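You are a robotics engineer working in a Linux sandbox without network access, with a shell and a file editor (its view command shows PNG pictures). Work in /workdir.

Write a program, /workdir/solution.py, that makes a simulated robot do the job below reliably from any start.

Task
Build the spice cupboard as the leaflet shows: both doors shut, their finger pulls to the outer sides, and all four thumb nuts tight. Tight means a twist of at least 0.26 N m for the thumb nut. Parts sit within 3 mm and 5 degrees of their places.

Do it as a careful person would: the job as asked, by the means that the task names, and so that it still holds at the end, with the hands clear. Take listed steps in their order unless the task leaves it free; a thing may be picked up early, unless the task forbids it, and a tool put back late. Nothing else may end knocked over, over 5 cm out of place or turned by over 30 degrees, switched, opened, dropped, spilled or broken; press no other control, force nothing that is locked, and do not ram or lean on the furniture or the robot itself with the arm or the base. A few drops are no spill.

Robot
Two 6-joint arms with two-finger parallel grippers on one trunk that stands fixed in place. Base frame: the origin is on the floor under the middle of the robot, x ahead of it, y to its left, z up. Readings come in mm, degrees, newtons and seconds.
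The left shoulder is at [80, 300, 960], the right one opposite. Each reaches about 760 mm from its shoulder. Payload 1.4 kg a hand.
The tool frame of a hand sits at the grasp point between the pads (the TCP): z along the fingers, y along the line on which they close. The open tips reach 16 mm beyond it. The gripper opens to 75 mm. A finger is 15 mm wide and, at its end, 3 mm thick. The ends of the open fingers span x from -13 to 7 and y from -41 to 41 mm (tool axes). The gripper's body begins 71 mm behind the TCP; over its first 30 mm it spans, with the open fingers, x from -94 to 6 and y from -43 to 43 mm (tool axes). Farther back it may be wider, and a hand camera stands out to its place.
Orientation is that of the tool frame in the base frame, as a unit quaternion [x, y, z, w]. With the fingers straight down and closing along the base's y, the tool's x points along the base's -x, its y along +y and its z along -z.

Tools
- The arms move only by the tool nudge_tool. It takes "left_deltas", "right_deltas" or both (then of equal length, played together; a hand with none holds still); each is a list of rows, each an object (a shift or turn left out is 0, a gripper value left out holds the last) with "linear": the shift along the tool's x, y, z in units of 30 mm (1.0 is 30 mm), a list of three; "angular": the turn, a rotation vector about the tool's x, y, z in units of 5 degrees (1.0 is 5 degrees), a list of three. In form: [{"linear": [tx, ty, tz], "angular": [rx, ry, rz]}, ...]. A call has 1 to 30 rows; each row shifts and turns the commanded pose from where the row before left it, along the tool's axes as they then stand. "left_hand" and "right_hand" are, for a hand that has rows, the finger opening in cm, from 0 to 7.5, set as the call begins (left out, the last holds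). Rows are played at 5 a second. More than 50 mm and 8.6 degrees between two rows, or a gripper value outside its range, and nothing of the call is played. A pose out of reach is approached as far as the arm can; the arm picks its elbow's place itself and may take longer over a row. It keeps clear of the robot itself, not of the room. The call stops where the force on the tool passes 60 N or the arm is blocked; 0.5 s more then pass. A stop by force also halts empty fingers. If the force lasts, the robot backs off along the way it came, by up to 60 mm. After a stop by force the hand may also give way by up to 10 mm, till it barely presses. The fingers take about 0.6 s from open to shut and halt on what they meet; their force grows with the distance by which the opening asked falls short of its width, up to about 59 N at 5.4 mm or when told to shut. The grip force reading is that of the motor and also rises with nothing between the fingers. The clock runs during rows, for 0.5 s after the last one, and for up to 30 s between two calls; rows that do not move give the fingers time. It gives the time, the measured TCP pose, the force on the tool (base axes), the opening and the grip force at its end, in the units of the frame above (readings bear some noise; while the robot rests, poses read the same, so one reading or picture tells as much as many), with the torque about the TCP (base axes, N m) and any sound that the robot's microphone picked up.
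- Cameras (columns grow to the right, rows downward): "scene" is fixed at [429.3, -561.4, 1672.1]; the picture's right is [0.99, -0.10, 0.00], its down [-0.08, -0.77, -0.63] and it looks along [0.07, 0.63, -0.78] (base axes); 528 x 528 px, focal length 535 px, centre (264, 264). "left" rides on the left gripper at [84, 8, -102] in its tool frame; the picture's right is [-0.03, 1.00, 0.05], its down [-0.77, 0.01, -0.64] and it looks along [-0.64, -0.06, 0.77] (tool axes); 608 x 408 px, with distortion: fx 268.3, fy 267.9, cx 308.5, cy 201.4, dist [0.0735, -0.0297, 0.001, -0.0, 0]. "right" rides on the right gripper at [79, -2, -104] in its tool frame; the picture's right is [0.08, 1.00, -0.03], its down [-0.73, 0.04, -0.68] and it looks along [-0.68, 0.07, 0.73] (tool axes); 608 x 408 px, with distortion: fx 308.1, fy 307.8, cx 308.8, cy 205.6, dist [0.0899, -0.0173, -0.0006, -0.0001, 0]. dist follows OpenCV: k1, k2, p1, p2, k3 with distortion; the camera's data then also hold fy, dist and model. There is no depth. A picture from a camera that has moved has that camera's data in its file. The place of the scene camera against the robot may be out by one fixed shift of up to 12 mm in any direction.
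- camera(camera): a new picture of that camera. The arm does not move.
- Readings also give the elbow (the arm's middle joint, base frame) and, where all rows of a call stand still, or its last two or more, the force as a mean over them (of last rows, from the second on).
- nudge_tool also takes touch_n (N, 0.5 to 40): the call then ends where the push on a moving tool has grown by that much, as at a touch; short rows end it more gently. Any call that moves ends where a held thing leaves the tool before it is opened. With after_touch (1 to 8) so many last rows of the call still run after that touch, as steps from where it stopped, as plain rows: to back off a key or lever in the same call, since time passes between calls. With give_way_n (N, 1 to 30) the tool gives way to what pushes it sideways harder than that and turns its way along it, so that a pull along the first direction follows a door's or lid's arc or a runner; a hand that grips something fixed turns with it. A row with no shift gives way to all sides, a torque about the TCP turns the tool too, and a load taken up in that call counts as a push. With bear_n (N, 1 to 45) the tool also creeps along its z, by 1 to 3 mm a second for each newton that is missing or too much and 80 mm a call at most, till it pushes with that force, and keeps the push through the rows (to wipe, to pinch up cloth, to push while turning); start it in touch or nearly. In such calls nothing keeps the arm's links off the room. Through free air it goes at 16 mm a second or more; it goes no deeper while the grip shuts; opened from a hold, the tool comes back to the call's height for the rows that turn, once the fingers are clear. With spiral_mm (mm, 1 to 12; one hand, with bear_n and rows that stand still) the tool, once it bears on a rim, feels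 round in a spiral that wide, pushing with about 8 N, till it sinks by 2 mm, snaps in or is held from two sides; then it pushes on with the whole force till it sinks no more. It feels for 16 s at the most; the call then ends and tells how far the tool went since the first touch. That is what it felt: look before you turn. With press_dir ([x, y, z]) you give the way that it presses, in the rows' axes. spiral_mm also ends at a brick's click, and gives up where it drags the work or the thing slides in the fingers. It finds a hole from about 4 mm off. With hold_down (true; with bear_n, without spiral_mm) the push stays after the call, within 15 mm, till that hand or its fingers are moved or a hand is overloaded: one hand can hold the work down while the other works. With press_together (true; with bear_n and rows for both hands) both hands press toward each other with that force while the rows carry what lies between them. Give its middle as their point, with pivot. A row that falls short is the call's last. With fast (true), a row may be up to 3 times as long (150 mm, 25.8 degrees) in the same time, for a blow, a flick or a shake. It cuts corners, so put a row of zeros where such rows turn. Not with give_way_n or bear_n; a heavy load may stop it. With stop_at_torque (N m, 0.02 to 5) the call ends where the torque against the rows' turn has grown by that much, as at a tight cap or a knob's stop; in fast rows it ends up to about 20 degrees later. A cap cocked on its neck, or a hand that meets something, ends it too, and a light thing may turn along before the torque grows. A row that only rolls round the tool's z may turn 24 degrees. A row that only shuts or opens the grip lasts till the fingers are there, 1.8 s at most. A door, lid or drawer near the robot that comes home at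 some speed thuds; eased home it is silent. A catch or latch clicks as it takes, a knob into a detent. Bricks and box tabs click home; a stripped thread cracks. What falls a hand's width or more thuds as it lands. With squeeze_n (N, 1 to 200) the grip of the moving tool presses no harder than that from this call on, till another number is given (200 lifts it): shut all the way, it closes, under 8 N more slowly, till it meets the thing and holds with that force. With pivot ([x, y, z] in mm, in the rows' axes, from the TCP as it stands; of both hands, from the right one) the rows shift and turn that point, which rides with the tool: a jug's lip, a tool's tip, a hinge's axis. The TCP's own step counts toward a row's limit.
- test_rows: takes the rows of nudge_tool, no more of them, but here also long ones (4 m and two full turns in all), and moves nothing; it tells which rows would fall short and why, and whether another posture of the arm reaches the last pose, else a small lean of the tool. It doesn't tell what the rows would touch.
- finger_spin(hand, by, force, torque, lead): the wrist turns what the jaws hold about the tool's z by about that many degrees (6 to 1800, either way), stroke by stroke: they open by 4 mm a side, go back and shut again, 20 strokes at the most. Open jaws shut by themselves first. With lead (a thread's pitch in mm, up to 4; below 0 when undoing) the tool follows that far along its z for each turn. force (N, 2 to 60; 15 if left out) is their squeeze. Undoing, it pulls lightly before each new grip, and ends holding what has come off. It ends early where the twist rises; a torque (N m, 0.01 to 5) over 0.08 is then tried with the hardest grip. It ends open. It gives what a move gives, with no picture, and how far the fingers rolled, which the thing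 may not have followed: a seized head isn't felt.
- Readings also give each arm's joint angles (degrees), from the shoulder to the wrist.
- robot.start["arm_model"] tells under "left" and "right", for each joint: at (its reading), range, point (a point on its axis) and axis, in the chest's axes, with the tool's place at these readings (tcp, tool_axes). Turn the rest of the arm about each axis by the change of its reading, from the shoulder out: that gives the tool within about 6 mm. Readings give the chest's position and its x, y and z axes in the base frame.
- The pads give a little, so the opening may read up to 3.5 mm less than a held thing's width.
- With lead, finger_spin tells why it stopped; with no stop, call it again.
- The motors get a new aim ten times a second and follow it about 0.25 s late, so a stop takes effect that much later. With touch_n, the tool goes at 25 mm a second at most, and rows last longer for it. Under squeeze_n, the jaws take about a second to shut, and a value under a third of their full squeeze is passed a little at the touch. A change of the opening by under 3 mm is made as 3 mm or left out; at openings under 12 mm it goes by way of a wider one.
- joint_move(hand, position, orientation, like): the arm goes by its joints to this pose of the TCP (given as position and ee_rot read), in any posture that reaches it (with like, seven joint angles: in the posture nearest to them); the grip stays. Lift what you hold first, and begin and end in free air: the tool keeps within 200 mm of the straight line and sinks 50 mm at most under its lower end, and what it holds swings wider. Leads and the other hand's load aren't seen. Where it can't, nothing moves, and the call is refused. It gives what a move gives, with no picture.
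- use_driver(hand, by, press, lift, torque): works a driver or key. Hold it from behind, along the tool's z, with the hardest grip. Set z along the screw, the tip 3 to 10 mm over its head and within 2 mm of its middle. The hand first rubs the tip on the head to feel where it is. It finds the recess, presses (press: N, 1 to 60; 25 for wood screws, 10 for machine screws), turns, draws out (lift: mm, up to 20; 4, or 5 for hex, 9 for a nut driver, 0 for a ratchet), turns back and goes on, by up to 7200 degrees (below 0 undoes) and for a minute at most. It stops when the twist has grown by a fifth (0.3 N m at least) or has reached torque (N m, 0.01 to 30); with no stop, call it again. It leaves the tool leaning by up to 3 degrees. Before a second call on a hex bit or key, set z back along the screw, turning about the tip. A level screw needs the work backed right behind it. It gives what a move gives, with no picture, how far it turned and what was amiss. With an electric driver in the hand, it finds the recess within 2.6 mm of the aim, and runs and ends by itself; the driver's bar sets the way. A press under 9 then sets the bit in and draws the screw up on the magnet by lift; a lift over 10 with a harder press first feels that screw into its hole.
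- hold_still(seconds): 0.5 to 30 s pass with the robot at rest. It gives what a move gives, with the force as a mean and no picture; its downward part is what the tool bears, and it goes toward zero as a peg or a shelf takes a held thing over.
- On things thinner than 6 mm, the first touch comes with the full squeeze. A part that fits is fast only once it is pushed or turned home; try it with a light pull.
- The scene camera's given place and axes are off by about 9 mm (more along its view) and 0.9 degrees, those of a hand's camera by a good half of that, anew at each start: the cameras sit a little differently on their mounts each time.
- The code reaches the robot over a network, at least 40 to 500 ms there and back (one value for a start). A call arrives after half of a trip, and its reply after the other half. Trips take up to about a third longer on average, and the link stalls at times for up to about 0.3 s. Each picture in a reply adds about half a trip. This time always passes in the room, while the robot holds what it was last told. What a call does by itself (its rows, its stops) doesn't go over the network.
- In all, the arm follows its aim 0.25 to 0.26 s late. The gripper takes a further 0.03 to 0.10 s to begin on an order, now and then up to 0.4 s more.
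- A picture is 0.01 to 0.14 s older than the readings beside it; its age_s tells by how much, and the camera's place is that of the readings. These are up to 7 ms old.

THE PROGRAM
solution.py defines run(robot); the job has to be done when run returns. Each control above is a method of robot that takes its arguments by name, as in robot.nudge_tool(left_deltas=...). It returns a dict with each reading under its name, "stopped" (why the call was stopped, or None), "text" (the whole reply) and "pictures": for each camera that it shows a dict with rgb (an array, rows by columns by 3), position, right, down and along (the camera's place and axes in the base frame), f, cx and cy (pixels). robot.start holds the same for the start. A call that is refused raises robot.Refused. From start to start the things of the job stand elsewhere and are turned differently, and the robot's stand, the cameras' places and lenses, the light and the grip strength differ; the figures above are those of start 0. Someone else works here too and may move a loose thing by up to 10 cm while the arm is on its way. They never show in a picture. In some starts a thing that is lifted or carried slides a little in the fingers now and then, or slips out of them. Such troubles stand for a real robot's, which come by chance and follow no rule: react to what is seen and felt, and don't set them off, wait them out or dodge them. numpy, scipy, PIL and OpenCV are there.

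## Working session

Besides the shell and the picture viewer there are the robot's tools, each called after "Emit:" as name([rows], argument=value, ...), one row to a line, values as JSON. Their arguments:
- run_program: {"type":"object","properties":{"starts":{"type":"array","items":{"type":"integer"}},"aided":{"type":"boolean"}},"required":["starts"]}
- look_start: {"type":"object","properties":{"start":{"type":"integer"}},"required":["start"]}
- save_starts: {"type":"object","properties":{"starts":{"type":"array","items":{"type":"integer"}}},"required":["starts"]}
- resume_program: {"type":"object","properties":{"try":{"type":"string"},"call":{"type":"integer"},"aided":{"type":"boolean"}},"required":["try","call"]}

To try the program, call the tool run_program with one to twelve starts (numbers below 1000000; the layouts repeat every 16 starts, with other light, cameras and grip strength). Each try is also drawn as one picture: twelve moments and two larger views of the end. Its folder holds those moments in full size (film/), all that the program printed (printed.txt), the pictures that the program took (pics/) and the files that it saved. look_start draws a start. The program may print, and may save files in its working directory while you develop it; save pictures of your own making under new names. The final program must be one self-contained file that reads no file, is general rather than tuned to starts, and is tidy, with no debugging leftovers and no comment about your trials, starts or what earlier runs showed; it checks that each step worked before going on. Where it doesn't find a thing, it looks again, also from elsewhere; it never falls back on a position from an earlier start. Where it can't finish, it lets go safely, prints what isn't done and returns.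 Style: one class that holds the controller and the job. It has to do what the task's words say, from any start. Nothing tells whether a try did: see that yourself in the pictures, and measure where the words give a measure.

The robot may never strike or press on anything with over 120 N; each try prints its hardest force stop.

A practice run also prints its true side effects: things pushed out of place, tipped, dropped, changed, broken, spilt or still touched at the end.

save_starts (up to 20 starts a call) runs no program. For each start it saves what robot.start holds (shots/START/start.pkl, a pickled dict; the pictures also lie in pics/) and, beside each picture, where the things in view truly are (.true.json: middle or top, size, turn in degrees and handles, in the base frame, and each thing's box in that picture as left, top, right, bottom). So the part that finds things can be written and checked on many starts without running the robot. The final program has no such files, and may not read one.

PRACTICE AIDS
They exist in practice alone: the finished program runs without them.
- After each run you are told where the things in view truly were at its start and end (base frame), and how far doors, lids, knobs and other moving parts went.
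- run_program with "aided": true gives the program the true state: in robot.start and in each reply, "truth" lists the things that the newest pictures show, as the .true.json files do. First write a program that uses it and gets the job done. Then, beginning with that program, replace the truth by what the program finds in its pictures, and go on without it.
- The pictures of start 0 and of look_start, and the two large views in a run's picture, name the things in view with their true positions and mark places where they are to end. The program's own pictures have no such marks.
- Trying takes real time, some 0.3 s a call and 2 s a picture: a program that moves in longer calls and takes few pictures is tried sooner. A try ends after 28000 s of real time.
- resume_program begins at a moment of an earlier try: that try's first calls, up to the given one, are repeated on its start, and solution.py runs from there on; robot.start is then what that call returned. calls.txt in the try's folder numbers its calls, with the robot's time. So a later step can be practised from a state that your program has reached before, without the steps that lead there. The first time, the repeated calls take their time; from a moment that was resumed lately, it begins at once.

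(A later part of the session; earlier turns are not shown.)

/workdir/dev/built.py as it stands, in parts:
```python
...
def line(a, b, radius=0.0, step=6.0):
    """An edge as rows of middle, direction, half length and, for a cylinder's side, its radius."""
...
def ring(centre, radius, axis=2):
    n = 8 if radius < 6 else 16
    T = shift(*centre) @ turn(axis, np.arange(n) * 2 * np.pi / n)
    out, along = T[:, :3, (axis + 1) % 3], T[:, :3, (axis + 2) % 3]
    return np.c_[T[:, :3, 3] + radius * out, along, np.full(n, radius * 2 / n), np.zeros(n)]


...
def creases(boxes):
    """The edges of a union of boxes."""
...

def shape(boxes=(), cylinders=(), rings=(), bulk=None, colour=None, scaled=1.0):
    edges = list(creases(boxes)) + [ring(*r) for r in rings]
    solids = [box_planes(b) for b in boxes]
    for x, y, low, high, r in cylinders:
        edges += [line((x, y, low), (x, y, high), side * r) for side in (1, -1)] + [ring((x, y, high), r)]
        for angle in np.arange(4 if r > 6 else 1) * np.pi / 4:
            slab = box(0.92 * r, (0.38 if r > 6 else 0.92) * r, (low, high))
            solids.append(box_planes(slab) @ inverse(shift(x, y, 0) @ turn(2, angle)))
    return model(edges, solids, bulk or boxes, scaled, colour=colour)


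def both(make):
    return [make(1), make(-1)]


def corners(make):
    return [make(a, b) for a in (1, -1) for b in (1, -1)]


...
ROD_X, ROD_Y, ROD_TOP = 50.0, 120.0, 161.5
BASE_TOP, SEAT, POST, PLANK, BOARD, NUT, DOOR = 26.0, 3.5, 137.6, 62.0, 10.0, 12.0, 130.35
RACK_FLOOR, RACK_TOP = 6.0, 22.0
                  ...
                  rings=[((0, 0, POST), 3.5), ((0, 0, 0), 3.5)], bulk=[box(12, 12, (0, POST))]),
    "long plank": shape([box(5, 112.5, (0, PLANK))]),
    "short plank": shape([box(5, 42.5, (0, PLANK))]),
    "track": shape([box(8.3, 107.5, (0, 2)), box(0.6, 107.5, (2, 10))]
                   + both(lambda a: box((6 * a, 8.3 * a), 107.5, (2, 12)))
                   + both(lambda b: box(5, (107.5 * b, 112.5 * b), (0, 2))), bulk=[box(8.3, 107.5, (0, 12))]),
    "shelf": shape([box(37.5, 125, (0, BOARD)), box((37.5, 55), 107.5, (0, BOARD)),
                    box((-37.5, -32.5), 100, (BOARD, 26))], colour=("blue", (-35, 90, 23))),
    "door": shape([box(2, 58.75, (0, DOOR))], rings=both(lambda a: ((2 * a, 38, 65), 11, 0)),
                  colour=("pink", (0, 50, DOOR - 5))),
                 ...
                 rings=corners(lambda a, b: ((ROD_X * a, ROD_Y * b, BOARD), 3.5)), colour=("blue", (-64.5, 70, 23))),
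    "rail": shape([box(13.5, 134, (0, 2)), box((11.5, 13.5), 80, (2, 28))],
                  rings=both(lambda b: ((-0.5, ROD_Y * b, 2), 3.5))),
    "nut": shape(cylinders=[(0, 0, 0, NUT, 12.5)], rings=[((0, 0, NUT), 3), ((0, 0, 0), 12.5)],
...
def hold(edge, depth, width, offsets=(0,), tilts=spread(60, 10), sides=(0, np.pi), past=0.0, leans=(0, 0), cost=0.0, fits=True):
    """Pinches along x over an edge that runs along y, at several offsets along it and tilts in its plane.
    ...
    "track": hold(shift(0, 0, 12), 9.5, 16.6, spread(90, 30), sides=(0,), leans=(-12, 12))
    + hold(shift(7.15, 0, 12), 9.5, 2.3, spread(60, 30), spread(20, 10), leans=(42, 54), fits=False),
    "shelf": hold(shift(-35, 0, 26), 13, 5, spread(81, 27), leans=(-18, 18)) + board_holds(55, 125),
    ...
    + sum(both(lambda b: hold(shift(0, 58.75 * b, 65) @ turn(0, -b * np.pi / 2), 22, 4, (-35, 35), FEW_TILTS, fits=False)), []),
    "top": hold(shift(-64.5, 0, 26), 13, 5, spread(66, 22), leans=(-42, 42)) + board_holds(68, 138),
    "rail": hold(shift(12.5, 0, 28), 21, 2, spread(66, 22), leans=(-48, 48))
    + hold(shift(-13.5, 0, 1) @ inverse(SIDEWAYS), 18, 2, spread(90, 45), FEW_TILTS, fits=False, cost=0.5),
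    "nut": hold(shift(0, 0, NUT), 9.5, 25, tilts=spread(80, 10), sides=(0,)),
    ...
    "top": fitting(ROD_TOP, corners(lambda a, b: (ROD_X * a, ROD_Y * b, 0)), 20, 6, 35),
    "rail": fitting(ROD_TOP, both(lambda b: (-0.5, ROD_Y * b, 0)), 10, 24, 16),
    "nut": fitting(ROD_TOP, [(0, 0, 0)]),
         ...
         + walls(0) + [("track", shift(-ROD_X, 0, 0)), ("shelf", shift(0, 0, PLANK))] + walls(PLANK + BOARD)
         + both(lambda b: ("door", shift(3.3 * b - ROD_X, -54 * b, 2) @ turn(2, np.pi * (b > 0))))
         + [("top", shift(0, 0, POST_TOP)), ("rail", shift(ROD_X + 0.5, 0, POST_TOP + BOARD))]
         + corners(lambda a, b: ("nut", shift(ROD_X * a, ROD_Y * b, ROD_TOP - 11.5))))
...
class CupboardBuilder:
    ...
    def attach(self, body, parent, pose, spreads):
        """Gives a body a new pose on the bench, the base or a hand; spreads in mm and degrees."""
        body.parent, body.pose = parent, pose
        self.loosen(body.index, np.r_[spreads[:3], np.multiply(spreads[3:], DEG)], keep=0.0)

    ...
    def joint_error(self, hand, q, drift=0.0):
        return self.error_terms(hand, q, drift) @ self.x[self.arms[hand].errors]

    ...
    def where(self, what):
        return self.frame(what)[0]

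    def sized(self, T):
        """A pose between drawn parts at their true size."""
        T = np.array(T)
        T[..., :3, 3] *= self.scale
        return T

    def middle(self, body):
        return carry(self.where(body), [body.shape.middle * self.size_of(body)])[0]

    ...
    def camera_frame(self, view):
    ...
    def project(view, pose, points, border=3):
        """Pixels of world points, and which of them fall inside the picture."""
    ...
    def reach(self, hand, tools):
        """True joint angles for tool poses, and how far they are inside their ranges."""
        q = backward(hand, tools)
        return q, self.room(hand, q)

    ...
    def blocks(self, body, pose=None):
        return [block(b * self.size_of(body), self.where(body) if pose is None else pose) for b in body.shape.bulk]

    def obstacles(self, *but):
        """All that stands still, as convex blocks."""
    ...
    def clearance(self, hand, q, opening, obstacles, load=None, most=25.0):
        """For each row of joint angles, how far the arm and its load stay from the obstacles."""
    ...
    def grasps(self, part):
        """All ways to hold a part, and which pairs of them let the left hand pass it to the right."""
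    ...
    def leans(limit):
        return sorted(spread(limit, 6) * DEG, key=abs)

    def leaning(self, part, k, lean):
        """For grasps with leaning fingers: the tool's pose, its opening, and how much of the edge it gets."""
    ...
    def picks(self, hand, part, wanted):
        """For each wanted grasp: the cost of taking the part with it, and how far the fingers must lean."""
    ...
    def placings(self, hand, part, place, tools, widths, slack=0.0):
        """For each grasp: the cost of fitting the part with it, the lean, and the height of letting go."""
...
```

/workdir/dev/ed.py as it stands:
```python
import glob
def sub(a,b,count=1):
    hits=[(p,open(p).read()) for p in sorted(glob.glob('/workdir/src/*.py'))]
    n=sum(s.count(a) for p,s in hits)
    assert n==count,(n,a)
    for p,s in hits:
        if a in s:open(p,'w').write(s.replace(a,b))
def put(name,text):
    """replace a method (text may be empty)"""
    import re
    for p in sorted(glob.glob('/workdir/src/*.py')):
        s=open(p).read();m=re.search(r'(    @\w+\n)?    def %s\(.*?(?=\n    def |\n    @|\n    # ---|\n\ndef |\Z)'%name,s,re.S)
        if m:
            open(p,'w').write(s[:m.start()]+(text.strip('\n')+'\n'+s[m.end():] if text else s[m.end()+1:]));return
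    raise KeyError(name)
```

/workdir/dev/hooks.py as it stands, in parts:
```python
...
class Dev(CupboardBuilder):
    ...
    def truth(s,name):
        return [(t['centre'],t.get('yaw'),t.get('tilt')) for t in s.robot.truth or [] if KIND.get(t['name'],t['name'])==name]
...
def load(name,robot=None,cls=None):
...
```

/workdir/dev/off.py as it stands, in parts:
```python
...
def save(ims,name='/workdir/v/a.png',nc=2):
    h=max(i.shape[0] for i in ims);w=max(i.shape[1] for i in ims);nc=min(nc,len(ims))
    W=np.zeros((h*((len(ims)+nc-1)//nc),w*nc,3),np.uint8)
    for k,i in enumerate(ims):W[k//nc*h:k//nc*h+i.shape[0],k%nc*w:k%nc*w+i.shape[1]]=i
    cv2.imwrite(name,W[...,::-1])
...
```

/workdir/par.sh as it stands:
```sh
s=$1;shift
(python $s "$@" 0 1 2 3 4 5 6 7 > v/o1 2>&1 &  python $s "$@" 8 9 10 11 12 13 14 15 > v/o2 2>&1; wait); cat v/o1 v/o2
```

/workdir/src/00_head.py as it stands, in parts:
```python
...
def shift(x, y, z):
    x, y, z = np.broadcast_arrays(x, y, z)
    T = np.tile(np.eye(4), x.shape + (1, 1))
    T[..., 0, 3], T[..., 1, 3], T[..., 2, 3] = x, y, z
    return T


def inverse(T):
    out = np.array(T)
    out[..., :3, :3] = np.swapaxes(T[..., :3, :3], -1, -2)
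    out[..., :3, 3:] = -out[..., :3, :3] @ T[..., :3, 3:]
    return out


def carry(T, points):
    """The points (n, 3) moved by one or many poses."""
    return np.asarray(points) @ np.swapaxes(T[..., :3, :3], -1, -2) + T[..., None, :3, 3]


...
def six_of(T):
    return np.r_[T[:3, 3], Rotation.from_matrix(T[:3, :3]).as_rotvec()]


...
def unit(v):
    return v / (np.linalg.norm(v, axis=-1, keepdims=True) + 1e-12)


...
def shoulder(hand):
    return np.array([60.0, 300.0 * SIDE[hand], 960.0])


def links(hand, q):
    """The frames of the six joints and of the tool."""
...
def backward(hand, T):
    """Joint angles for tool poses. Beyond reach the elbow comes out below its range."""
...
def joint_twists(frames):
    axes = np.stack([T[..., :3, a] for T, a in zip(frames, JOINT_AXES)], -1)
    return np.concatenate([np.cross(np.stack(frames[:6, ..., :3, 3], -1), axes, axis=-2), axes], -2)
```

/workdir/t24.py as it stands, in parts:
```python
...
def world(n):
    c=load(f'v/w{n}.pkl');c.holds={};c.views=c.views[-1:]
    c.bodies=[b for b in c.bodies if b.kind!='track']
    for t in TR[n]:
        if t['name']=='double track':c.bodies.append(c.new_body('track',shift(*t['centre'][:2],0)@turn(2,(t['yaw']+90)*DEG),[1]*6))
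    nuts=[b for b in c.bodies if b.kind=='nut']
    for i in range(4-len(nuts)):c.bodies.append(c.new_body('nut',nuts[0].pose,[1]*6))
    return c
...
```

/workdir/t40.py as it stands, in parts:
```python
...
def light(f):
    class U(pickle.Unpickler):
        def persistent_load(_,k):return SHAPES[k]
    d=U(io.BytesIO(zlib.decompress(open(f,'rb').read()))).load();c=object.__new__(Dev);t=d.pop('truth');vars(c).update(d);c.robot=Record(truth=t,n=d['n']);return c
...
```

```bash
cd /workdir && cat > t43.py <<'E'
import sys;sys.path.insert(0,'dev')
from t40 import *
import re,collections
S=collections.defaultdict(list)
for d in sorted(glob.glob('runs/018*')):
    D=[];H=[]
    for l in open(d+'/log.txt'):
        w=l.split()
        if 'DEPTH' in l:D.append(round(float(w[-1])))
        if 'HEIGHT' in l:H.append(round(float(w[-2])-float(w[-1]),1))
        if 'REPORT ENTRY' in l:
            if w[5]=='0':S[w[7]].append('%d'%D[0] if D[0]>4 else '%d>%d>%.0f'%(*D,float(w[6])))
            D=[]
        if 'REPORT down' in l:S['down '+w[5]].append('>'.join(map(str,dict.fromkeys(H))));H=[]
for k in sorted(S):print(k,*S[k])
X=[];Y=[]
for f in sorted(glob.glob('runs/018*/s[01]*.pkl'))[::3]:
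    c=light(f)
    for h,a in c.arms.items():
        fr=links(h,a.q);J=joint_twists(shift(*-fr[-1][:3,3])@fr);X.append(a.q-backward(h,a.command));Y.append(J.T@np.r_[c.reply[h+'_ft_force'],np.multiply(c.reply[h+'_ft_torque'],1000)]/1000)
X,Y=np.array(X),np.array(Y);ok=np.abs(X).max(1)>.15*DEG
for j in range(6):
    m=ok&(np.abs(X[:,j])>np.percentile(np.abs(X[ok,j]),85));print(j,np.percentile(Y[m,j]/X[m,j],[25,50,75]),np.percentile(np.abs(X[ok,j])/DEG,[50,85,98]))
E
python t43.py
```

```text
door 7 6 0>0>-1 1>0>-0 2>2>2 3>3>2 0>-1>8 7 7 8 7 5
down door 1.9>2.2>1.1 1.9>1.4>1.7 -2.3 -2.0 -1.2 3.6>2.6>1.4 1.7>1.4>1.5 1.1 1.7>1.6>1.2 1.3>1.2
down long 1.4 26.8>25.7>25.9 0.5 1.4>1.7>1.3 59.4>29.4>24.2 0.5 2.0>1.4>1.0 0.9 0.9 0.7 0.1
down nut 3.0>2.9>2.7 2.7>2.4>2.5 -0.5 -0.1 5.2>5.0 4.4>4.1>4.0 1.2 1.2>1.0 3.2>3.0>2.8 2.6>2.7 0.3 0.8 4.0>3.9>3.8 2.8>2.5
down post 3.5 2.7>0.6 4.7>4.4>4.0 -0.2 0.4 8.6>0.4 0.2 0.7 2.4>1.0 1.1 0.3 1.4>1.3 3.0>0.0 2.0>0.7 1.1 2.6>2.8>2.3 0.3 -0.4 2.0>-0.1 -0.0 0.0 0.0 0.1 1.8>1.4
down rail 0.8 1.6>1.7>2.4 1.6 2.4>2.1>2.5 2.5>2.6>3.6
down shelf 0.6 0.6 0.3 0.7 0.9
down short 17.1>2.9 2.4 1.2 0.2 2.8 72.0>71.9>72.2 4.0 -1.0 0.4 71.9>71.6>31.9 0.9 -0.7 3.5 4.1 2.3 0.6 1.2 1.9 -0.3 0.4 1.8 0.9
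down top 1.7>2.2>3.1 2.4>3.0>4.0 3.0>2.3>3.3 2.7>3.5>5.8 1.5>1.9
down track -1.0 1.9>2.9 -0.9 1.0 3.5>1.9>1.5 1.6
long 8 -4>-2>-6 8 7 4>5>5 8 8 9 7 8 11
nut 6 9 12 3>3>2 7 6 3>2>2 10 3>2>2 9 8 8 7 8
post 8 6 4>5>2 9 8 7 9 6 7 5 10 6 9 7 3>3>2 7 8 7 8 9 8 9 9 10
rail 2>3>2 9 8 10 8
shelf 5 6 8 8 7
short 5 7 8 8 7 6 11 10 10 -8>-8>-1 10 8 6 5 5 9 8 7 0>0>-0 6 4>6>5 8
top 9 8 6 7 7
track 1>1>2 3>8>10 10 7 2>5>3 3>3>2
0 [-41.16  12.93  53.41] [0.07 0.19 0.43]
1 [-8.25 18.57 67.46] [0.11 0.55 1.09]
2 [-25.82   7.57  35.16] [0.17 0.54 1.41]
3 [-5.47  7.21 21.67] [0.18 0.64 1.92]
4 [-5.85  6.27 14.03] [0.11 0.29 1.08]
5 [-6.21 -0.11  5.49] [0.09 0.28 0.71]
```

```bash
cd /workdir && cat > nt.py <<'E'
import sys,glob,re
import numpy as np
for a in sys.argv[1:]:
  for d in sorted(glob.glob('runs/'+(a.replace('_','_start') if '_' in a else a+'_')+'*')):
    for l in open(d+'/log.txt'):
        w=l.split();v=[[float(x) for x in m.replace(',',' ').split()] for m in re.findall(r'\[([-\d., e]*)\]',l)]
        if 'SCREW' in l:print('\n'+d[5:],w[0],*w[4:6],w[6][:4],end=': ')
        if 'STROKE' in l:print('%d%s'%(v[0][2]*100,'' if float(w[4])>20 else 'x'),end=' ')
        if 'NUT over' in l:print('<%.1f>'%float(w[6]),end=' ')
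        if 'TWIST' in l and round(float(w[4]))%6==0:print('%d/%d:%d'%(float(w[4])+.1,-float(w[5]),v[0][2]*100),end=' ')
E
python nt.py 018_65 018_69 018_75 | cut -c1-520;  python nt.py 018_77 | cut -c1-700
```

```text
018_start65 [965 left 112.5 40.0: 9 0 5 4 6 8 8 5 7 9 4 8 12 5 6 6 5 13 11 0x 18 -1x 22 18 21 <1.9> 6/4:44 12/10:32 18/16:59 24/21:61 
018_start65 [1134 right 127.5 40.0: 3 9 1 10 7 8 4 9 6 4 5 -2 4 3 5 -3x 20 9 14 -2x 11 3x 10 <3.0> 6/4:25 12/10:45 18/16:24 24/21:43 
018_start65 [1288 left 180.0 10.0: 10 8 5 7 9 7 11 6 6 -1 19 19 28 -3x <0.9> 6/3:32 12/9:35 18/14:48 24/19:57 
018_start65 [1415 right 187.5 10.0: 4 3 7 6 4 1 5 7 8 9 20 -2x 27 24 <1.0> 6/3:40 12/8:53 
018_start69 [1162 left 180.0 10.0: 10 7 11 2 4 5 9 7 5 6 3 6 8 3 15 0x 22 16 <2.0> 6/2:47 
018_start69 [1292 left 105.0 40.0: 5 9 10 8 9 8 9 4 7 5 1 3 3 7 7 0 8 2 7 5 3 8 0 -2x 30 33 22 31 14 0x 26 <1.4> 6/4:32 12/9:41 18/15:56 24/20:61 
018_start69 [1507 left 187.5 0.0: 6 7 6 8 5 6 6 9 1 5 7 8 3 1x -3x 2x <1.5> 6/3:42 12/9:54 18/14:52 
018_start69 [1636 left 180.0 10.0: 1 6 7 2 4 16 7 7 5 4 11 11 11 21 23 26 22 <0.6> 6/2:50 12/7:63 
018_start75 [883 left 142.5 19.9: 5 10 3 3 5 7 6 7 6 4 2 5 10 9 7 21 19 21 3 <1.3> 6/4:27 12/9:37 18/15:40 24/20:56 
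018_start75 [1022 left 82.5 40.0: 12 9 9 9 12 7 6 10 8 7 4 13 9 8 10 5 7 8 4 7 7 9 13 -1 7 9 28 14 3 18 17 12 18 16 12 22 1x 27 18 20 16 33 24 19 <3.4> 6/3:37 12/8:45 18/14:55 
018_start75 [1257 left 187.5 29.9: 7 6 5 2 2 6 5 7 8 4 9 25 19 22 <1.8> 6/4:30 12/10:42 18/15:64 
018_start75 [1373 left 150.0 29.9: 1x 6x 6x 4x 7 4 8 7 7 5 5 6 5 1 5 26 7 15 4x <1.3> 6/4:31 12/9:52 

018_start77 [787 left 150.0 19.9: 4 0 7 8 5 8 4 3 5 4 10 8 2 7 18 18 -5x -2x <1.7> 6/3:30 12/9:38 18/15:43 24/20:63 30/26:70 36/32:47 42/39:34 48/46:25 15 15 19 <1.4> 6/2:55 12/9:45 18/15:23 24/21:42 30/25:55 36/32:65 42/38:42 48/45:34 16 19 13 <1.6> 6/2:56 12/9:51 18/15:28 24/21:26 30/26:53 36/32:56 42/38:52 48/45:30 17 19 23 <1.5> 6/2:52 12/8:32 18/15:34 24/22:26 30/26:50 36/31:68 42/38:63 48/45:45 12 18 13 <1.6> 6/2:56 12/8:52 18/14:50 24/21:30 30/27:41 36/31:75 42/38:66 48/44:54 
```

```bash
cd /workdir && cp -r src src_v2 && python nt.py 018_76 | cut -c1-600; cat t24.py t34.py; python - <<'E'
import sys;sys.path.insert(0,'dev')
from t40 import *
for r in (76,77):
  for n in (252,423,569,669,712,756,1056) if r==76 else (204,408,549,656,700,743,1072):
    c=light(f'runs/018_start{r}/c{n:04d}.pkl')
    if n<260:B=inverse(c.where(c.base))
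    print(r,n,six_of(B@c.where(c.base))/[1,1,1,DEG,DEG,DEG],*[(carry(B,[t[0]])[0]/c.scale).round(1)[:2] for k in('post','door') for t in c.truth(k) if abs(carry(B,[t[0]])[0][1])<140])
E
```

```text
018_start76 [795 left 180.0 10.0: 4 6 4 8 5 9 9 6 4 7 6 9 31 0x 2x -4x 28 <1.6> 6/2:38 12/8:56 18/14:62 24/19:66 30/24:94 36/30:103 42/35:93 48/40:104 18 25 <1.5> 6/1:67 12/5:107 18/10:128 24/16:128 30/21:138 36/27:131 42/38:46 48/43:51 23 1x <1.8> 6/0:85 12/4:119 18/9:140 24/15:146 30/24:90 36/29:91 42/34:102 48/44:38 30 26 <1.5> 6/0:83 12/6:85 18/10:125 24/15:144 30/21:136 36/27:126 42/34:109 48/41:98 26 26 <1.8> 6/0:93 12/5:97 18/12:100 24/16:137 30/21:136 36/27:144 42/33:117 48/40:117 
"""planner feasibility over all layouts"""
import sys;sys.path.insert(0,'dev')
from hooks import *
TR=pickle.load(open('v/truths.pkl','rb'))
def world(n):
    c=load(f'v/w{n}.pkl');c.holds={};c.views=c.views[-1:]
    c.bodies=[b for b in c.bodies if b.kind!='track']
    for t in TR[n]:
        if t['name']=='double track':c.bodies.append(c.new_body('track',shift(*t['centre'][:2],0)@turn(2,(t['yaw']+90)*DEG),[1]*6))
    nuts=[b for b in c.bodies if b.kind=='nut']
    for i in range(4-len(nuts)):c.bodies.append(c.new_body('nut',nuts[0].pose,[1]*6))
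    return c
def chain(c,p,place,on):
    hand,k,g=p.hand,p.k,c.grasps(p.part);s=hand[0]+('%+.0f'%(p.lean/DEG) if p.lean else '');tw=c.twins(p.part)
    for _ in range(6):
        cost,lean,end=c.placings(hand,p.part,place,tw@g.tools[k],np.full(len(tw),g.width[k]));j=cost.argmin()
        if g.fits[k] and cost[j]+g.cost[k]<on[hand][k]+.01:return s+'='*int(g.width[k]>50)+(' L%.0f'%(lean[j]/DEG) if lean[j] else '')+(' d%.0f'%end[j] if end[j] else '')
        P=g.pairs;k=np.where((P if hand=='left' else P.T)[k],on[OTHER[hand]],np.inf).argmin();hand=OTHER[hand];s+=hand[0]
if __name__=='__main__':
  only=[a for a in sys.argv[1:] if not a.isdigit()]
  for n in [int(a) for a in sys.argv[1:] if a.isdigit()]:
    c=world(n);out=[];t=time.time()
    for kind,place in STEPS:
        parts=[b for b in c.bodies if b.kind==kind and not b.placed];part=max(parts,key=lambda b:c.middle(b)[0])
        if not only or kind[:3] in only:
            on=c.prospects(part,place);p=c.best_pick(parts,on);part=p.part
            if p.cost<np.inf:out.append('%s:%s'%(kind[:3],chain(c,p,place,on)))
            else:
                g=c.grasps(part);out.append(kind[:3].upper()+':X('+''.join(h[0] for h in SIDE if any(np.isfinite(c.picks(h,b,g.cost>=0)[0]).any() for b in parts))+'>'+''.join(h[0] for h in SIDE if np.isfinite(c.placings(h,p.part,place,g.tools[g.fits],g.width[g.fits])[0]).any())+')')
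        part.placed=True;c.attach(part,c.base,c.sized(place),[.1]*6)
    print(n,'%.0fs'%(time.time()-t),'|'.join(out),flush=True)
"""survey replay vs truth; saves worlds v/w{n}.pkl"""
import sys;sys.path.insert(0,'dev')
from replay import *
TR=pickle.load(open('v/truths.pkl','rb'))
RUNS={0:'011_start48',1:'011_start49',2:'010_start50',3:'016_start51',4:'010_start52',5:'011_start53',6:'016_start54',7:'010_start55',8:'017_start56',9:'017_start57',10:'017_start58',11:'017_start59',12:'016_start60',13:'016_start61',14:'017_start62',15:'017_start63'}
def check(c,n):
    o=[]
    for t in TR[n]:
        k=KIND.get(t['name'])
        if not k:continue
        d=[c.middle(b)-t['centre'] for b in c.bodies if b.kind==k]
        d=min(d,key=np.linalg.norm) if d else None
        if d is None:o.append(k+':none')
        elif np.linalg.norm(d)>3:o.append(k[:5]+str(d.round().astype(int).tolist()).replace(' ',''))
    return o+['nuts %d'%sum(b.kind=='nut' for b in c.bodies),'racks %d'%len(c.racks)]
if __name__=='__main__':
  for n in map(int,sys.argv[1:]):
    t=time.process_time()
    try:c=plain(resurvey(RUNS[n]))
    except Exception as e:print(n,'FAIL',repr(e));continue
    c.dump(f'v/w{n}.pkl',26);print(n,'%.0fs'%(time.process_time()-t),*check(c,n),flush=True)
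76 252 [0. 0. 0. 0. 0. 0.] [ 50.8 121.2] [  51.8 -118.7] [-50.2 121. ] [ -49.2 -118.9]
76 423 [ 0.38  0.61 -0.26 -0.06  0.01  0.04] [ 50.6 120.2] [  51.6 -119.7] [-49.4 119.8] [ -49.4 -119.9]
76 569 [ 0.53  0.4  -0.32 -0.05  0.01  0.05] [ 50.6 120.2] [  51.6 -119.7] [-49.4 119.8] [ -49.4 -119.9]
76 669 [ 0.55  0.4  -0.36 -0.06  0.01  0.05] [ 50.6 120.2] [  50.5 -119.5] [-49.1 120.8] [ -49.4 -119.9] [-52.2  55.2] [-46.4 -54.3]
76 712 [ 0.58  0.43 -0.41 -0.06  0.01  0.05] [ 50.6 120.2] [  51.6 -119.7] [-49.1 120.8] [ -48.4 -120.1] [-51.4  54. ] [-45.2 -53.5]
76 756 [ 0.64  0.41 -0.32 -0.06  0.02  0.05] [ 50.6 120.2] [  51.6 -119.7] [-49.1 120.8] [ -48.4 -120.1] [-51.4  54. ] [-45.2 -53.5]
76 1056 [ 0.6   0.37 -0.34 -0.06  0.01  0.05] [ 50.8 121.2] [  50.6 -119.5] [-50. 122.] [ -50.2 -118.7] [-51.2  55. ] [-46.  -52.3]
77 204 [0. 0. 0. 0. 0. 0.] [ 51.3 119.8] [-48.4 120.4] [  51.6 -120.4] [ -48.4 -120.8]
77 408 [ 0.21 -0.29  0.13 -0.01  0.02 -0.03] [ 51.3 119.8] [-48.4 120.4] [  51.6 -120.4] [ -49.4 -120.6]
77 549 [ 0.51 -0.37 -0.49  0.01  0.07 -0.07] [ 52.5 120.6] [-48.4 120.4] [  51.6 -120.4] [ -49.2 -119.6]
77 656 [ 0.56 -0.35 -0.69  0.01  0.08 -0.08] [ 52.5 120.5] [-48.4 120.3] [  51.6 -120.4] [ -49.2 -119.6] [-51.8  55.1] [-45.6 -53.4]
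77 700 [ 0.6  -0.34 -0.63  0.01  0.08 -0.08] [ 51.5 120.7] [-48.4 120.3] [  51.6 -120.4] [ -49.2 -119.6] [-50.8  54.9] [-45.6 -53.4]
77 743 [ 0.79 -0.51 -1.41  0.01  0.11 -0.09] [ 51.5 120.7] [-48.4 120.3] [  51.6 -120.4] [ -49.4 -120.6] [-51.8  55.1] [-46.9 -54.2]
77 1072 [ 0.91 -0.69 -1.35  0.02  0.12 -0.11] [ 51.5 120.8] [-48.2 121.4] [  50.6 -120.2] [ -50.2 -119.4] [-51.6  56.2] [-46.7 -53.2]
```

```bash
cd /workdir && python - <<'E'
import sys;sys.path.insert(0,'dev')
from ed import *
sub('''def shape(boxes=(), cylinders=(), rings=(), bulk=None, colour=None, scaled=1.0):
    edges = list(creases(boxes)) + [ring(*r) for r in rings]
''','''def shape(boxes=(), cylinders=(), rings=(), lines=(), bulk=None, colour=None, scaled=1.0):
    edges = list(creases(boxes)) + [ring(*r) for r in rings] + [line(*ends) for ends in lines]
''')
sub('''    "long plank": shape([box(5, 112.5, (0, PLANK))]),
    "short plank": shape([box(5, 42.5, (0, PLANK))]),
    "track": shape([box(8.3, 107.5, (0, 2)), box(0.6, 107.5, (2, 10))]
                   + both(lambda a: box((6 * a, 8.3 * a), 107.5, (2, 12)))
                   + both(lambda b: box(5, (107.5 * b, 112.5 * b), (0, 2))), bulk=[box(8.3, 107.5, (0, 12))]),
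''','''    "long plank": shape([box(5, 112.5, (0, PLANK))]),
    "short plank": shape([box(5, 42.5, (0, PLANK))]),
    "track": shape([box(5.1, 112.5, (0, SHEET)), box(0.6, 107.5, (SHEET, 11))]
                   + both(lambda a: box((5.8 * a, 8.3 * a), 107.5, (0, 12))), bulk=[box(8.3, 107.5, (0, 12))]),
''')
sub('BOARD, NUT, DOOR = 26.0, 3.5, 137.6, 62.0, 10.0, 12.0, 130.35','BOARD, SHEET, NUT, DOOR = 26.0, 3.5, 137.6, 62.0, 10.0, 3.0, 12.0, 130.35')
sub('rings=both(lambda a: ((2 * a, 38, 65), 11, 0))','rings=corners(lambda a, b: ((2 * a, 36, 65), 10.55 + 1.85 * b, 0))')
sub('[box(37.5, 125, (0, BOARD)), box((37.5, 55), 107.5, (0, BOARD)),','[box(37.5, 125.3, (0, BOARD)), box((37.5, 55), 107.7, (0, BOARD)),')
sub('box((-37.5, -32.5), 100, (BOARD, 26))','box((-37.5, -32.5), 100, (BOARD, 25.7))')
sub('[box(68, 138, (0, BOARD)), box((-67, -62), 80, (BOARD, 26))], colour=("blue", (-64.5,','[box(68.4, 138.4, (0, BOARD)), box((-66.5, -61.6), 80, (BOARD, 25.8))], colour=("blue", (-64,')
sub('''[box(13.5, 134, (0, 2)), box((11.5, 13.5), 80, (2, 28))],
                  rings=both(lambda b: ((-0.5, ROD_Y * b, 2), 3.5))''','''[box(13.5, 134.4, (0, SHEET)), box((10.5, 13.5), 80.4, (SHEET, 28))],
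                  rings=both(lambda b: ((-1.5, ROD_Y * b, SHEET), 3.5))''')
sub('hold(shift(7.15, 0, 12), 9.5, 2.3,','hold(shift(7.05, 0, 12), 8.5, 2.5,')
sub('hold(shift(-64.5, 0, 26)','hold(shift(-64, 0, 26)')
sub('hold(shift(12.5, 0, 28), 21, 2,','hold(shift(12, 0, 28), 21, SHEET,')
sub('hold(shift(-13.5, 0, 1) @ inverse(SIDEWAYS), 18, 2,','hold(shift(-13.5, 0, 1.5) @ inverse(SIDEWAYS), 18, SHEET,')
sub('(-0.5, ROD_Y * b, 0)), 10','(-1.5, ROD_Y * b, 0)), 10')
sub('shift(3.3 * b - ROD_X, -54 * b, 2)','shift(3.2 * b - ROD_X, -54 * b, SHEET)')
sub('shift(ROD_X + 0.5, 0, POST_TOP + BOARD)','shift(ROD_X + 1.5, 0, POST_TOP + BOARD)')
sub('''def shape(boxes=(), cylinders=(), rings=(), lines=(), bulk=None, colour=None, scaled=1.0):
    edges = list(creases(boxes)) + [ring(*r) for r in rings] + [line(*ends) for ends in lines]
''','''def shape(boxes=(), cylinders=(), rings=(), bulk=None, colour=None, scaled=1.0):
    edges = list(creases(boxes)) + [ring(*r) for r in rings]
''')
E
time ./par.sh t24.py | sed 's/pos://g;s/lon:/L:/g;s/sho:/S:/g'
cat > t44.py <<'E'
"""plan views"""
import sys;sys.path.insert(0,'dev')
from t24 import *
ims=[]
for n in map(int,sys.argv[1:]):
    c=world(n);im=np.full((330,480,3),255,np.uint8);px=lambda p:np.c_[(780-p[:,1])*.4,(1000-p[:,0])*.4].astype(np.int32)
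    for h in SIDE:
        for r in (500,600,700,800):cv2.circle(im,tuple(px(shoulder(h)[None])[0]),int(r*.4),(220,220,220))
    for b in c.racks+c.bodies:
        for _,t in c.blocks(b):cv2.polylines(im,[cv2.convexHull(px(t))],True,{'track':(255,0,0),'rail':(0,150,0),'top':(0,0,255),'door':(255,0,255)}.get(b.kind,(0,0,0)))
    cv2.putText(im,str(n),(4,18),0,.6,(0,0,0));ims.append(im)
save(ims,nc=4)
E
python t44.py $(seq 0 15)
```

```text
0 22s l|r d51|l|r|L:lr= d37|S:lr= d24|S:l d37|tra:l L-18 d12|she:l-6|L:lr= d52|S:lr= d21|S:l|doo:lrl|doo:l|top:rlrl|rai:l-12rl L-18|nut:l|NUT:X(lr>lr)|nut:l|nut:r
1 21s l d25|r|r|r|L:lr= d36|S:lr= d36|S:l d36|tra:l-6|she:l+12|L:lr d11|S:lr d11|S:l|doo:lrl|doo:l|top:r+30|rai:l-18r|nut:l|nut:r|nut:r|nut:r
2 22s l|r d13|l|r|L:lr= d37|S:lr= d37|S:l d49|tra:l+42rl L-12 d12|she:l-6 L-6|L:lrl d11|S:lr= d21|S:l d11|doo:lrl|doo:l|top:r-6l|rai:l-18 L-6|nut:l|nut:r|nut:l|nut:r
3 23s l|r|l|r|L:lr= d35|S:lr= d24|S:lr= d35|TRA:X(>lr)|she:l-6|L:l d20|S:lr|S:l d10|doo:lrl|doo:l|top:r|rai:l-18 L-12|nut:l|nut:r|nut:r|nut:r
4 21s l|r|r|r|L:lr= d36|S:r d72|S:l d36|tra:l+6 L-12 d12|she:r-6|L:lr= d51|S:lr= d20|S:lr d20|doo:lrl|doo:l|top:r-6|rai:l+12 L-24|nut:l|nut:r|nut:r|nut:r
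5 22s l|l|l|r|L:l|S:lr= d51|S:lr= d38|tra:lr L-18 d13|she:l+6|L:l|S:lr d11|S:lrl|doo:l|doo:l|top:l-12|rai:l|nut:l|nut:l|nut:l|nut:r
6 22s l d25|r d25|rl|r|L:lr= d40|S:lr= d40|S:l d40|tra:l+6|she:l-6|L:lr= d34|S:lr d11|S:l|doo:lrl|doo:l|top:r-12l|rai:l-24 L-24|nut:l|nut:r|nut:r|nut:r
7 22s l d13|r|rl|r|L:lr= d38|S:lr= d25|S:l d51|tra:l+6 L-24 d13|she:r-6lr|L:lr= d44|S:lr d11|S:l|doo:lrlr|doo:l|top:r|RAI:X(>r)|nut:l|nut:r|nut:r|nut:r
8 23s l|r|l|r|L:lr d59|S:l d59|S:l d24|tra:l+42rl L-12 d12|she:r-6|L:lr|S:l|S:l d10|doo:l|doo:l|top:r+30lr|rai:l-30rlr|nut:l|nut:r|nut:r|nut:r
9 22s l|r|l|r|L:l d35|S:lr= d24|S:lrl d24|tra:l L-12 d12|she:l-6|L:lrl|S:lr|S:lr|doo:lrl|doo:l|top:r+6l|rai:l-12|nut:l|nut:r|nut:r|nut:r
10 22s l d26|r d13|l|r|L:lr= d36|S:r d73|S:l d24|tra:l+42rl L-6|she:r-6|L:lr d11|S:lr d11|S:l|doo:lrl|doo:l|top:rlr|rai:l-24r L-6|nut:l|nut:r|nut:r|nut:r
11 21s l d13|l|l|r|L:lr= d37|S:l d37|S:l d37|tra:l|she:l|L:lrl|S:lr= d12|S:l d23|doo:l|doo:l|top:r|rai:l-24 L-12|nut:l|nut:r|nut:l|nut:r
12 21s l|l|l|r|L:l d12|S:lr= d49|S:lr= d37|tra:l L-12 d12|she:l-6|L:l|S:lr d10|S:lrl|doo:lrl|doo:l|top:l-12|rai:l|nut:l|nut:l|nut:l|nut:r
13 22s l|r|l|r|L:l d36|S:lr= d24|S:lr= d36|tra:l L-12 d12|she:r-6|L:l|S:lr|S:lr|doo:lrl|doo:l|top:r|rai:l+6|nut:l|nut:r|nut:r|nut:r
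14 22s l|l|l|l|L:l|S:l d25|S:l d74|tra:l d12|she:l|L:l|S:lr= d21|S:lrl|doo:l|doo:l|top:rl|rai:l+18|nut:l|nut:l|nut:l|nut:r
15 22s l d13|r d13|r|r|L:l d61|S:lr= d37|S:lr= d37|tra:l|she:l-6|L:l|S:lr|S:lrl|doo:lrl|doo:l|TOP:X(>lr)|rai:l|nut:l|nut:r|nut:r|nut:rTraceback (most recent call last):
  File "<stdin>", line 22, in <module>
  File "/workdir/dev/ed.py", line 5, in sub
    assert n==count,(n,a)
           ^^^^^^^^
AssertionError: (0, '[box(68, 138, (0, BOARD)), box((-67, -62), 80, (BOARD, 26))], colour=("blue", (-64.5,')

real	3m4.851s
user	6m6.511s
sys	0m0.461s
```

View /workdir/v/a.png

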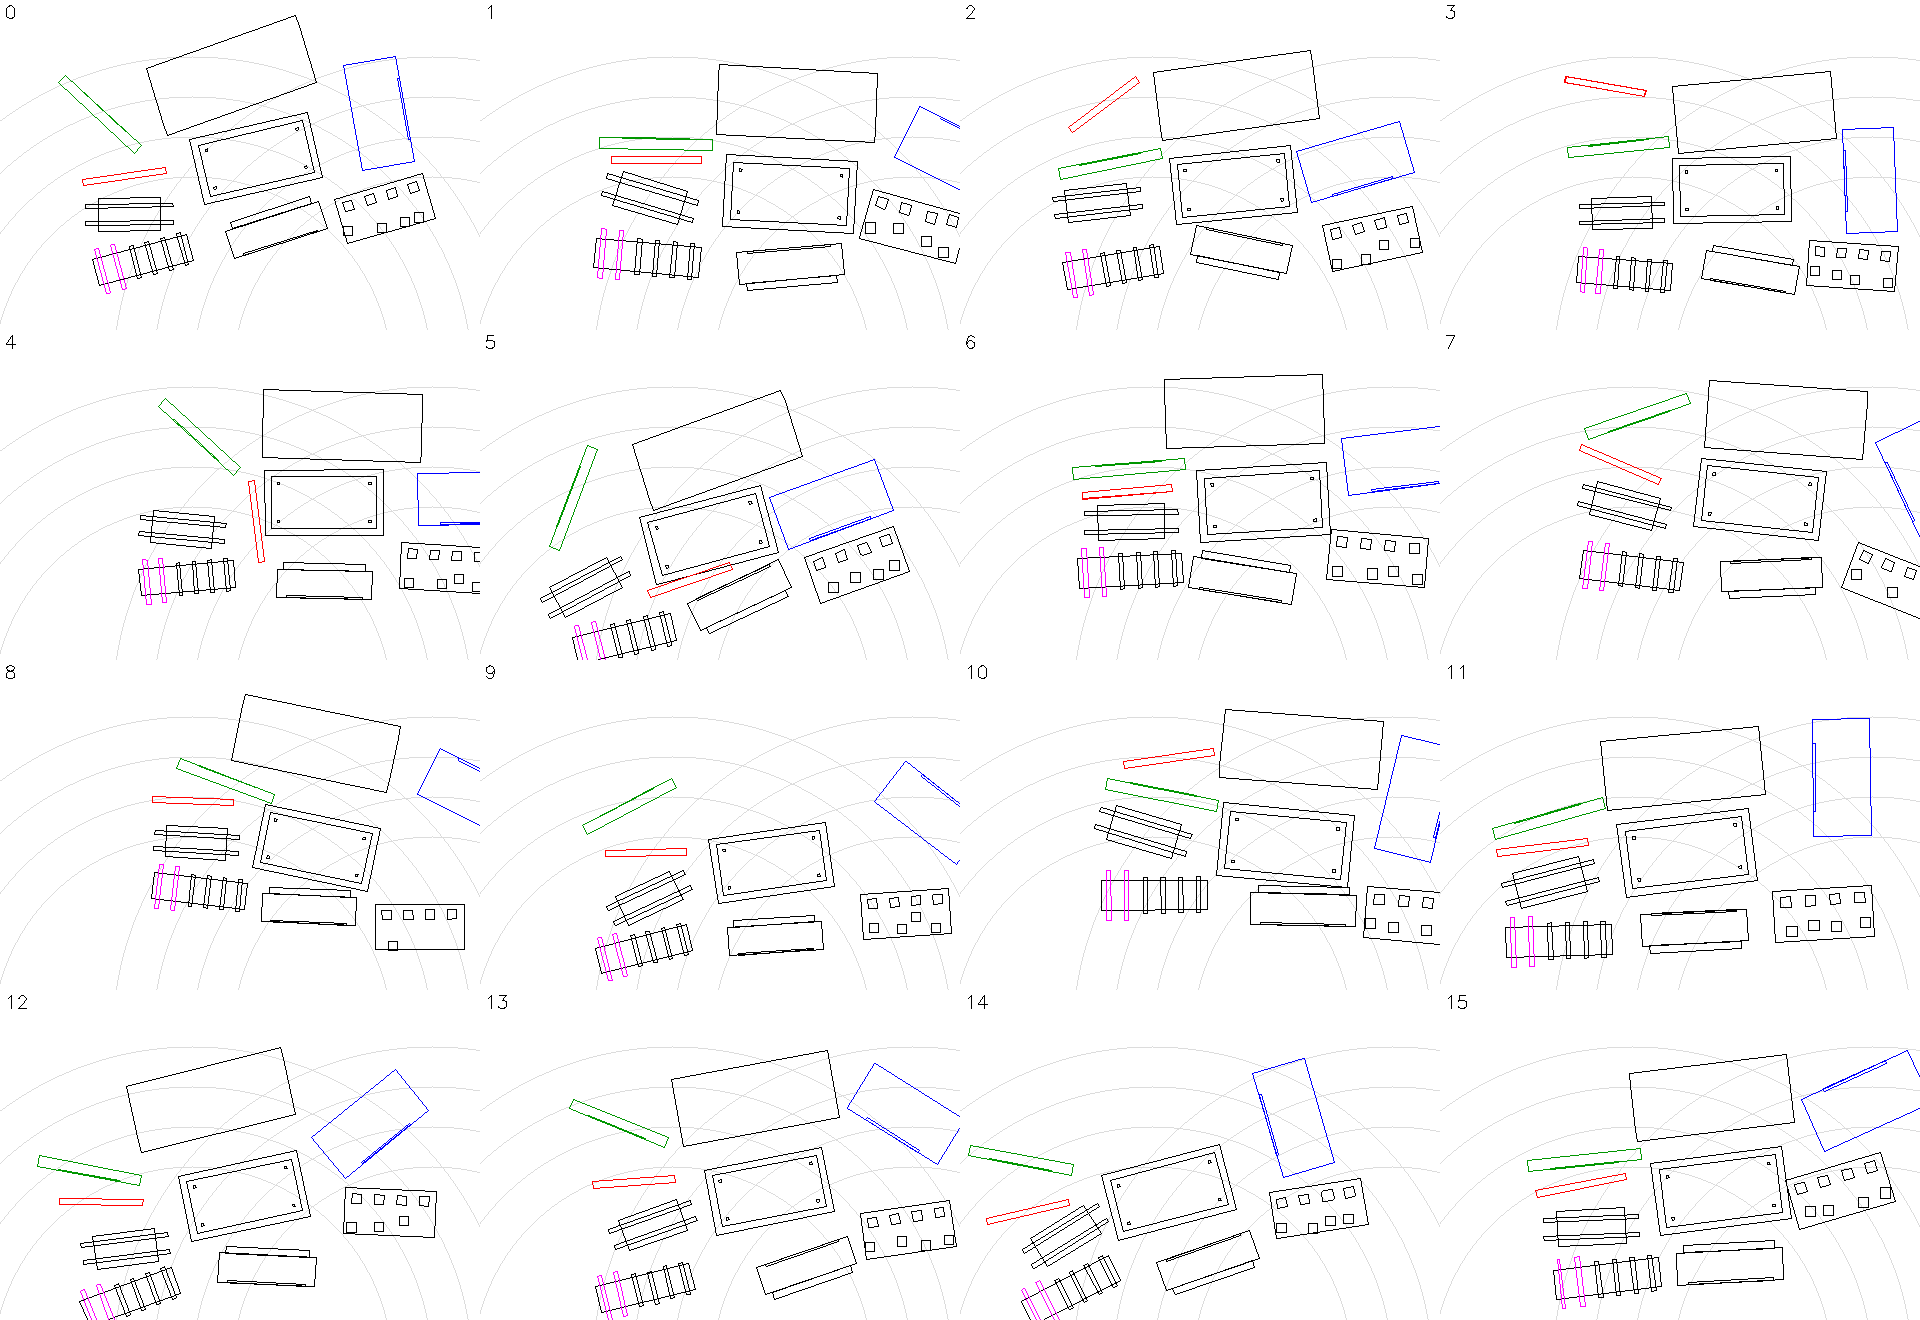

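```bash
cd /workdir && python - <<'E'
import sys;sys.path.insert(0,'dev')
from ed import *
sub('[box(68, 138, (0, BOARD)), box((-67, -62), 80, (BOARD, 26))]','[box(68.4, 138.4, (0, BOARD)), box((-66.5, -61.6), 80, (BOARD, 25.8))]')
sub('("blue", (-64.5,','("blue", (-64,')
sub('''[box(13.5, 134, (0, 2)), box((11.5, 13.5), 80, (2, 28))],
                  rings=both(lambda b: ((-0.5, ROD_Y * b, 2), 3.5))''','''[box(13.5, 134.4, (0, SHEET)), box((10.5, 13.5), 80.4, (SHEET, 28))],
                  rings=both(lambda b: ((-1.5, ROD_Y * b, SHEET), 3.5))''')
sub('hold(shift(7.15, 0, 12), 9.5, 2.3,','hold(shift(7.05, 0, 12), 9.5, 2.5,')
sub('hold(shift(-64.5, 0, 26)','hold(shift(-64, 0, 26)')
sub('hold(shift(12.5, 0, 28), 21, 2,','hold(shift(12, 0, 28), 21, SHEET,')
sub('hold(shift(-13.5, 0, 1) @ inverse(SIDEWAYS), 18, 2,','hold(shift(-13.5, 0, 1.5) @ inverse(SIDEWAYS), 18, SHEET,')
sub('(-0.5, ROD_Y * b, 0)), 10','(-1.5, ROD_Y * b, 0)), 10')
sub('shift(3.3 * b - ROD_X, -54 * b, 2)','shift(3.2 * b - ROD_X, -54 * b, SHEET)')
sub('shift(ROD_X + 0.5, 0, POST_TOP + BOARD)','shift(ROD_X + 1.5, 0, POST_TOP + BOARD)')
sub('''def shape(boxes=(), cylinders=(), rings=(), lines=(), bulk=None, colour=None, scaled=1.0):
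    edges = list(creases(boxes)) + [ring(*r) for r in rings] + [line(*ends) for ends in lines]
''','''def shape(boxes=(), cylinders=(), rings=(), bulk=None, colour=None, scaled=1.0):
    edges = list(creases(boxes)) + [ring(*r) for r in rings]
''')
E
cat > t45.py <<'E'
import sys;sys.path.insert(0,'dev')
from t24 import *
def upto(n,i):
    c=world(n)
    for kind,place in STEPS[:i]:
        part=max([b for b in c.bodies if b.kind==kind and not b.placed],key=lambda b:c.middle(b)[0]);part.placed=True;c.attach(part,c.base,c.sized(place),[.1]*6)
    return c
if __name__=='__main__':
  for n,i in ((3,7),(7,15),(8,7)):
    c=upto(n,i);part=[b for b in c.bodies if b.kind==STEPS[i][0]][0];g=c.grasps(part);print(n,c.middle(part),c.bench);ob=c.obstacles(part.kind=='track' and part)
    for lean in np.array([-48,-42,-36,12,18,24,36,42,48,54])*DEG:
        rows=np.flatnonzero((g.leans[:,0]<=lean/DEG+1)&(lean/DEG-13<=g.leans[:,1]))
        if not len(rows):continue
        T,op,bite=c.leaning(part,rows,lean);T=shift(0,0,2)@T
        q,room=c.reach('left',np.stack([T,T@shift(0,0,-45),shift(0,0,26)@T],1));k=room.min(1).argmax()
        if room.min(1).max()>-10*DEG:print(round(lean/DEG),k,room[k]/DEG,q[k,0]/DEG,c.joint_error('left',q[k,0])/DEG,c.clearance('left',q[k],op[k],ob))
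  c=upto(0,17);part=[b for b in c.bodies if b.kind=='nut' and not b.placed][0];g=c.grasps(part);n=len(HOLDS['nut'])
  for h in SIDE:
    print(h,c.placings(h,part,STEPS[17][1],g.tools,g.width)[0].reshape(-1,n).min(0));print(c.picks(h,part,g.cost>=0)[0].reshape(-1,n).min(0))
  print(g.pairs.reshape(24,n,24,n).any((0,2)).astype(int))
E
python t45.py
```

```text
3 [783.   367.   727.36] 721.711613448852
42 20 [-1.21 27.64  0.8 ] [ 1.54 87.2  27.79 20.58 12.08 81.26] [ 0.25 -3.76  8.44 -6.23 -1.2  -0.82] [-25.18  -1.26 -22.64]
48 20 [17.57 30.62 19.26] [ 1.83 80.34 46.57  2.93 11.05 81.97] [ 0.4  -3.79  7.65 -5.82 -1.28 -0.8 ] [-23.46   3.15 -19.29]
54 20 [27.31 29.9  29.34] [  2.1   78.26  56.31 -10.44  10.08  82.81] [ 0.4  -2.95  6.04 -5.02 -1.28 -0.78] [-20.98   5.55 -16.76]
7 [784.02 286.83 743.33] 728.6309588108167
36 93 [-3.51 20.43 -2.63] [  8.76  87.88  22.49  28.19 -33.39 -80.1 ] [-0.04 -3.22  7.96 -5.82  1.36 -2.28] [ 0.17 20.33  3.82]
42 94 [16.88 35.55 17.38] [  5.47  77.21  45.88  10.83 -20.4  -79.32] [-0.54 -3.77  7.71 -5.78  1.32 -2.12] [-0.55 23.97  3.88]
48 94 [28.48 34.79 29.43] [  5.13  73.74  57.48  -2.82 -19.22 -80.25] [-0.55 -2.74  5.68 -4.77  1.34 -2.12] [-0.81 23.7   3.9 ]
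54 95 [33.93 36.05 35.23] [  1.57  73.03  62.93 -11.73  -5.56 -79.82] [-0.61 -2.38  4.99 -4.37  1.38 -2.16] [-0.91 24.84  3.59]
8 [647.  297.  729.6] 723.9604609352757
12 94 [-0.95  4.53 -6.  ] [ 3.49 82.1  25.05 57.85 28.72 83.88] [-2.75  5.19 -8.03  9.39 -0.36 -0.52] [ 2.14 25.   25.  ]
18 121 [23.42 24.74 22.19] [ 0.94 68.65 52.42 39.94 19.07 87.04] [-1.38  4.88 -8.03  9.21 -0.42 -0.52] [ 1.5 25.  25. ]
24 109 [32.58 32.1  32.57] [ 7.63 64.16 63.79 26.82  5.98 81.16] [-1.06  4.77 -8.02  9.24 -0.4  -0.26] [ 1.03 25.   25.  ]
42 54 [42.14 41.91 42.13] [ 18.13  67.45  72.57   5.89 -32.51  72.35] [-1.04  4.52 -8.03  8.87  0.03  0.49] [ 0.88 -1.8  10.32]
48 54 [41.27 39.41 41.27] [ 18.6   66.54  79.23  -6.07 -34.46  73.41] [-0.86  4.36 -8.03  8.83  0.14  0.68] [ 0.96 -9.91  2.78]
54 99 [37.44 39.23 37.43] [-19.12  65.16  89.01 -22.74  33.41 -78.04] [ 0.99  3.53 -7.1   8.76 -0.92 -1.48] [-18.08 -17.3  -18.13]
left [ inf 0.42  inf  inf  inf  inf  inf  inf  inf  inf  inf  inf  inf  inf  inf  inf  inf]
[ inf  inf  inf 0.57 0.62 0.68 0.75  inf 1.74 0.76 0.8  1.54 1.71 1.8   inf  inf  inf]
right [0.01 0.02 0.72  inf  inf  inf  inf  inf  inf  inf  inf  inf  inf  inf  inf  inf  inf]
[ inf  inf  inf 0.49 0.51 0.54 0.58 0.61 0.62 0.63 0.64 0.65 0.93 1.11  inf  inf  inf]
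[[0 0 0 0 0 0 0 0 0 0 0 0 0 0 0 0 0]
 [0 0 0 0 0 0 0 0 0 0 0 0 0 0 0 0 0]
 [0 0 0 0 0 0 0 0 0 0 0 0 0 0 0 0 0]
 [0 0 0 0 0 0 0 0 0 0 0 0 0 0 0 0 0]
 [0 0 0 0 0 0 0 0 0 0 0 0 0 0 0 0 0]
 [0 0 0 0 0 0 0 0 0 0 0 0 0 0 0 0 0]
 [0 0 0 0 0 0 0 0 0 0 0 0 0 0 0 0 0]
 [0 0 0 0 0 0 0 0 0 0 0 0 0 0 0 0 0]
 [0 0 0 0 0 0 0 0 0 0 0 0 0 0 0 0 0]
 [0 0 0 0 0 0 0 0 0 0 0 0 0 0 0 0 0]
 [0 0 0 0 0 0 0 0 0 0 0 0 0 0 0 0 0]
 [0 0 0 0 0 0 0 0 0 0 0 0 0 0 0 0 0]
 [0 0 0 0 0 0 0 0 0 0 0 0 0 0 0 0 0]
 [0 0 0 0 0 0 0 0 0 0 0 0 0 0 0 0 0]
 [0 0 0 0 0 0 0 0 0 0 0 0 0 0 0 0 0]
 [0 0 0 0 0 0 0 0 0 0 0 0 0 0 0 0 0]
 [0 0 0 0 0 0 0 0 0 0 0 0 0 0 0 0 0]]
```

```bash
cd /workdir && cat > t46.py <<'E'
"""top-down rectified views of where the top lay"""
import sys;sys.path.insert(0,'dev')
from t40 import *
idx=pickle.load(open('v/index.pkl','rb'));rest={};res=[]
for f,C,s,B in idx:
    for k,T,placed in B:
        if k=='top':
            rest.setdefault(f[:16],T);R=rest[f[:16]];cc=carry(inverse(C),[R[:3,3]])[0]
            if placed and cc[2]>100 and abs(cc[0]/cc[2])<.7 and 0>cc[1]/cc[2]>-.45:res.append((-unit(C[:3,3]-R[:3,3])[2],f,R))
res.sort(key=lambda r:r[0]);ims=[];seen=[]
for _,f,R in res:
    if f[:16] in seen:continue
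    seen.append(f[:16]);c=load(f);v=c.views[-1];x,y=np.mgrid[110:-110:-.8,190:-190:-.8]*c.scale
    P=carry(R,np.dstack([x,y,0*x]).reshape(-1,3)).reshape(x.shape+(3,));u=c.project(v,c.camera_frame(v)[0],P)[0].astype(np.float32)
    im=cv2.remap(v.rgb,u,None,cv2.INTER_CUBIC);cv2.rectangle(im,(int(52/.8),int(42/.8)),(int(328/.8),int(178/.8)),(255,0,0));ims.append(im)
save(ims[:3],nc=3)
E
python t46.py
```

```text
(no output)
```

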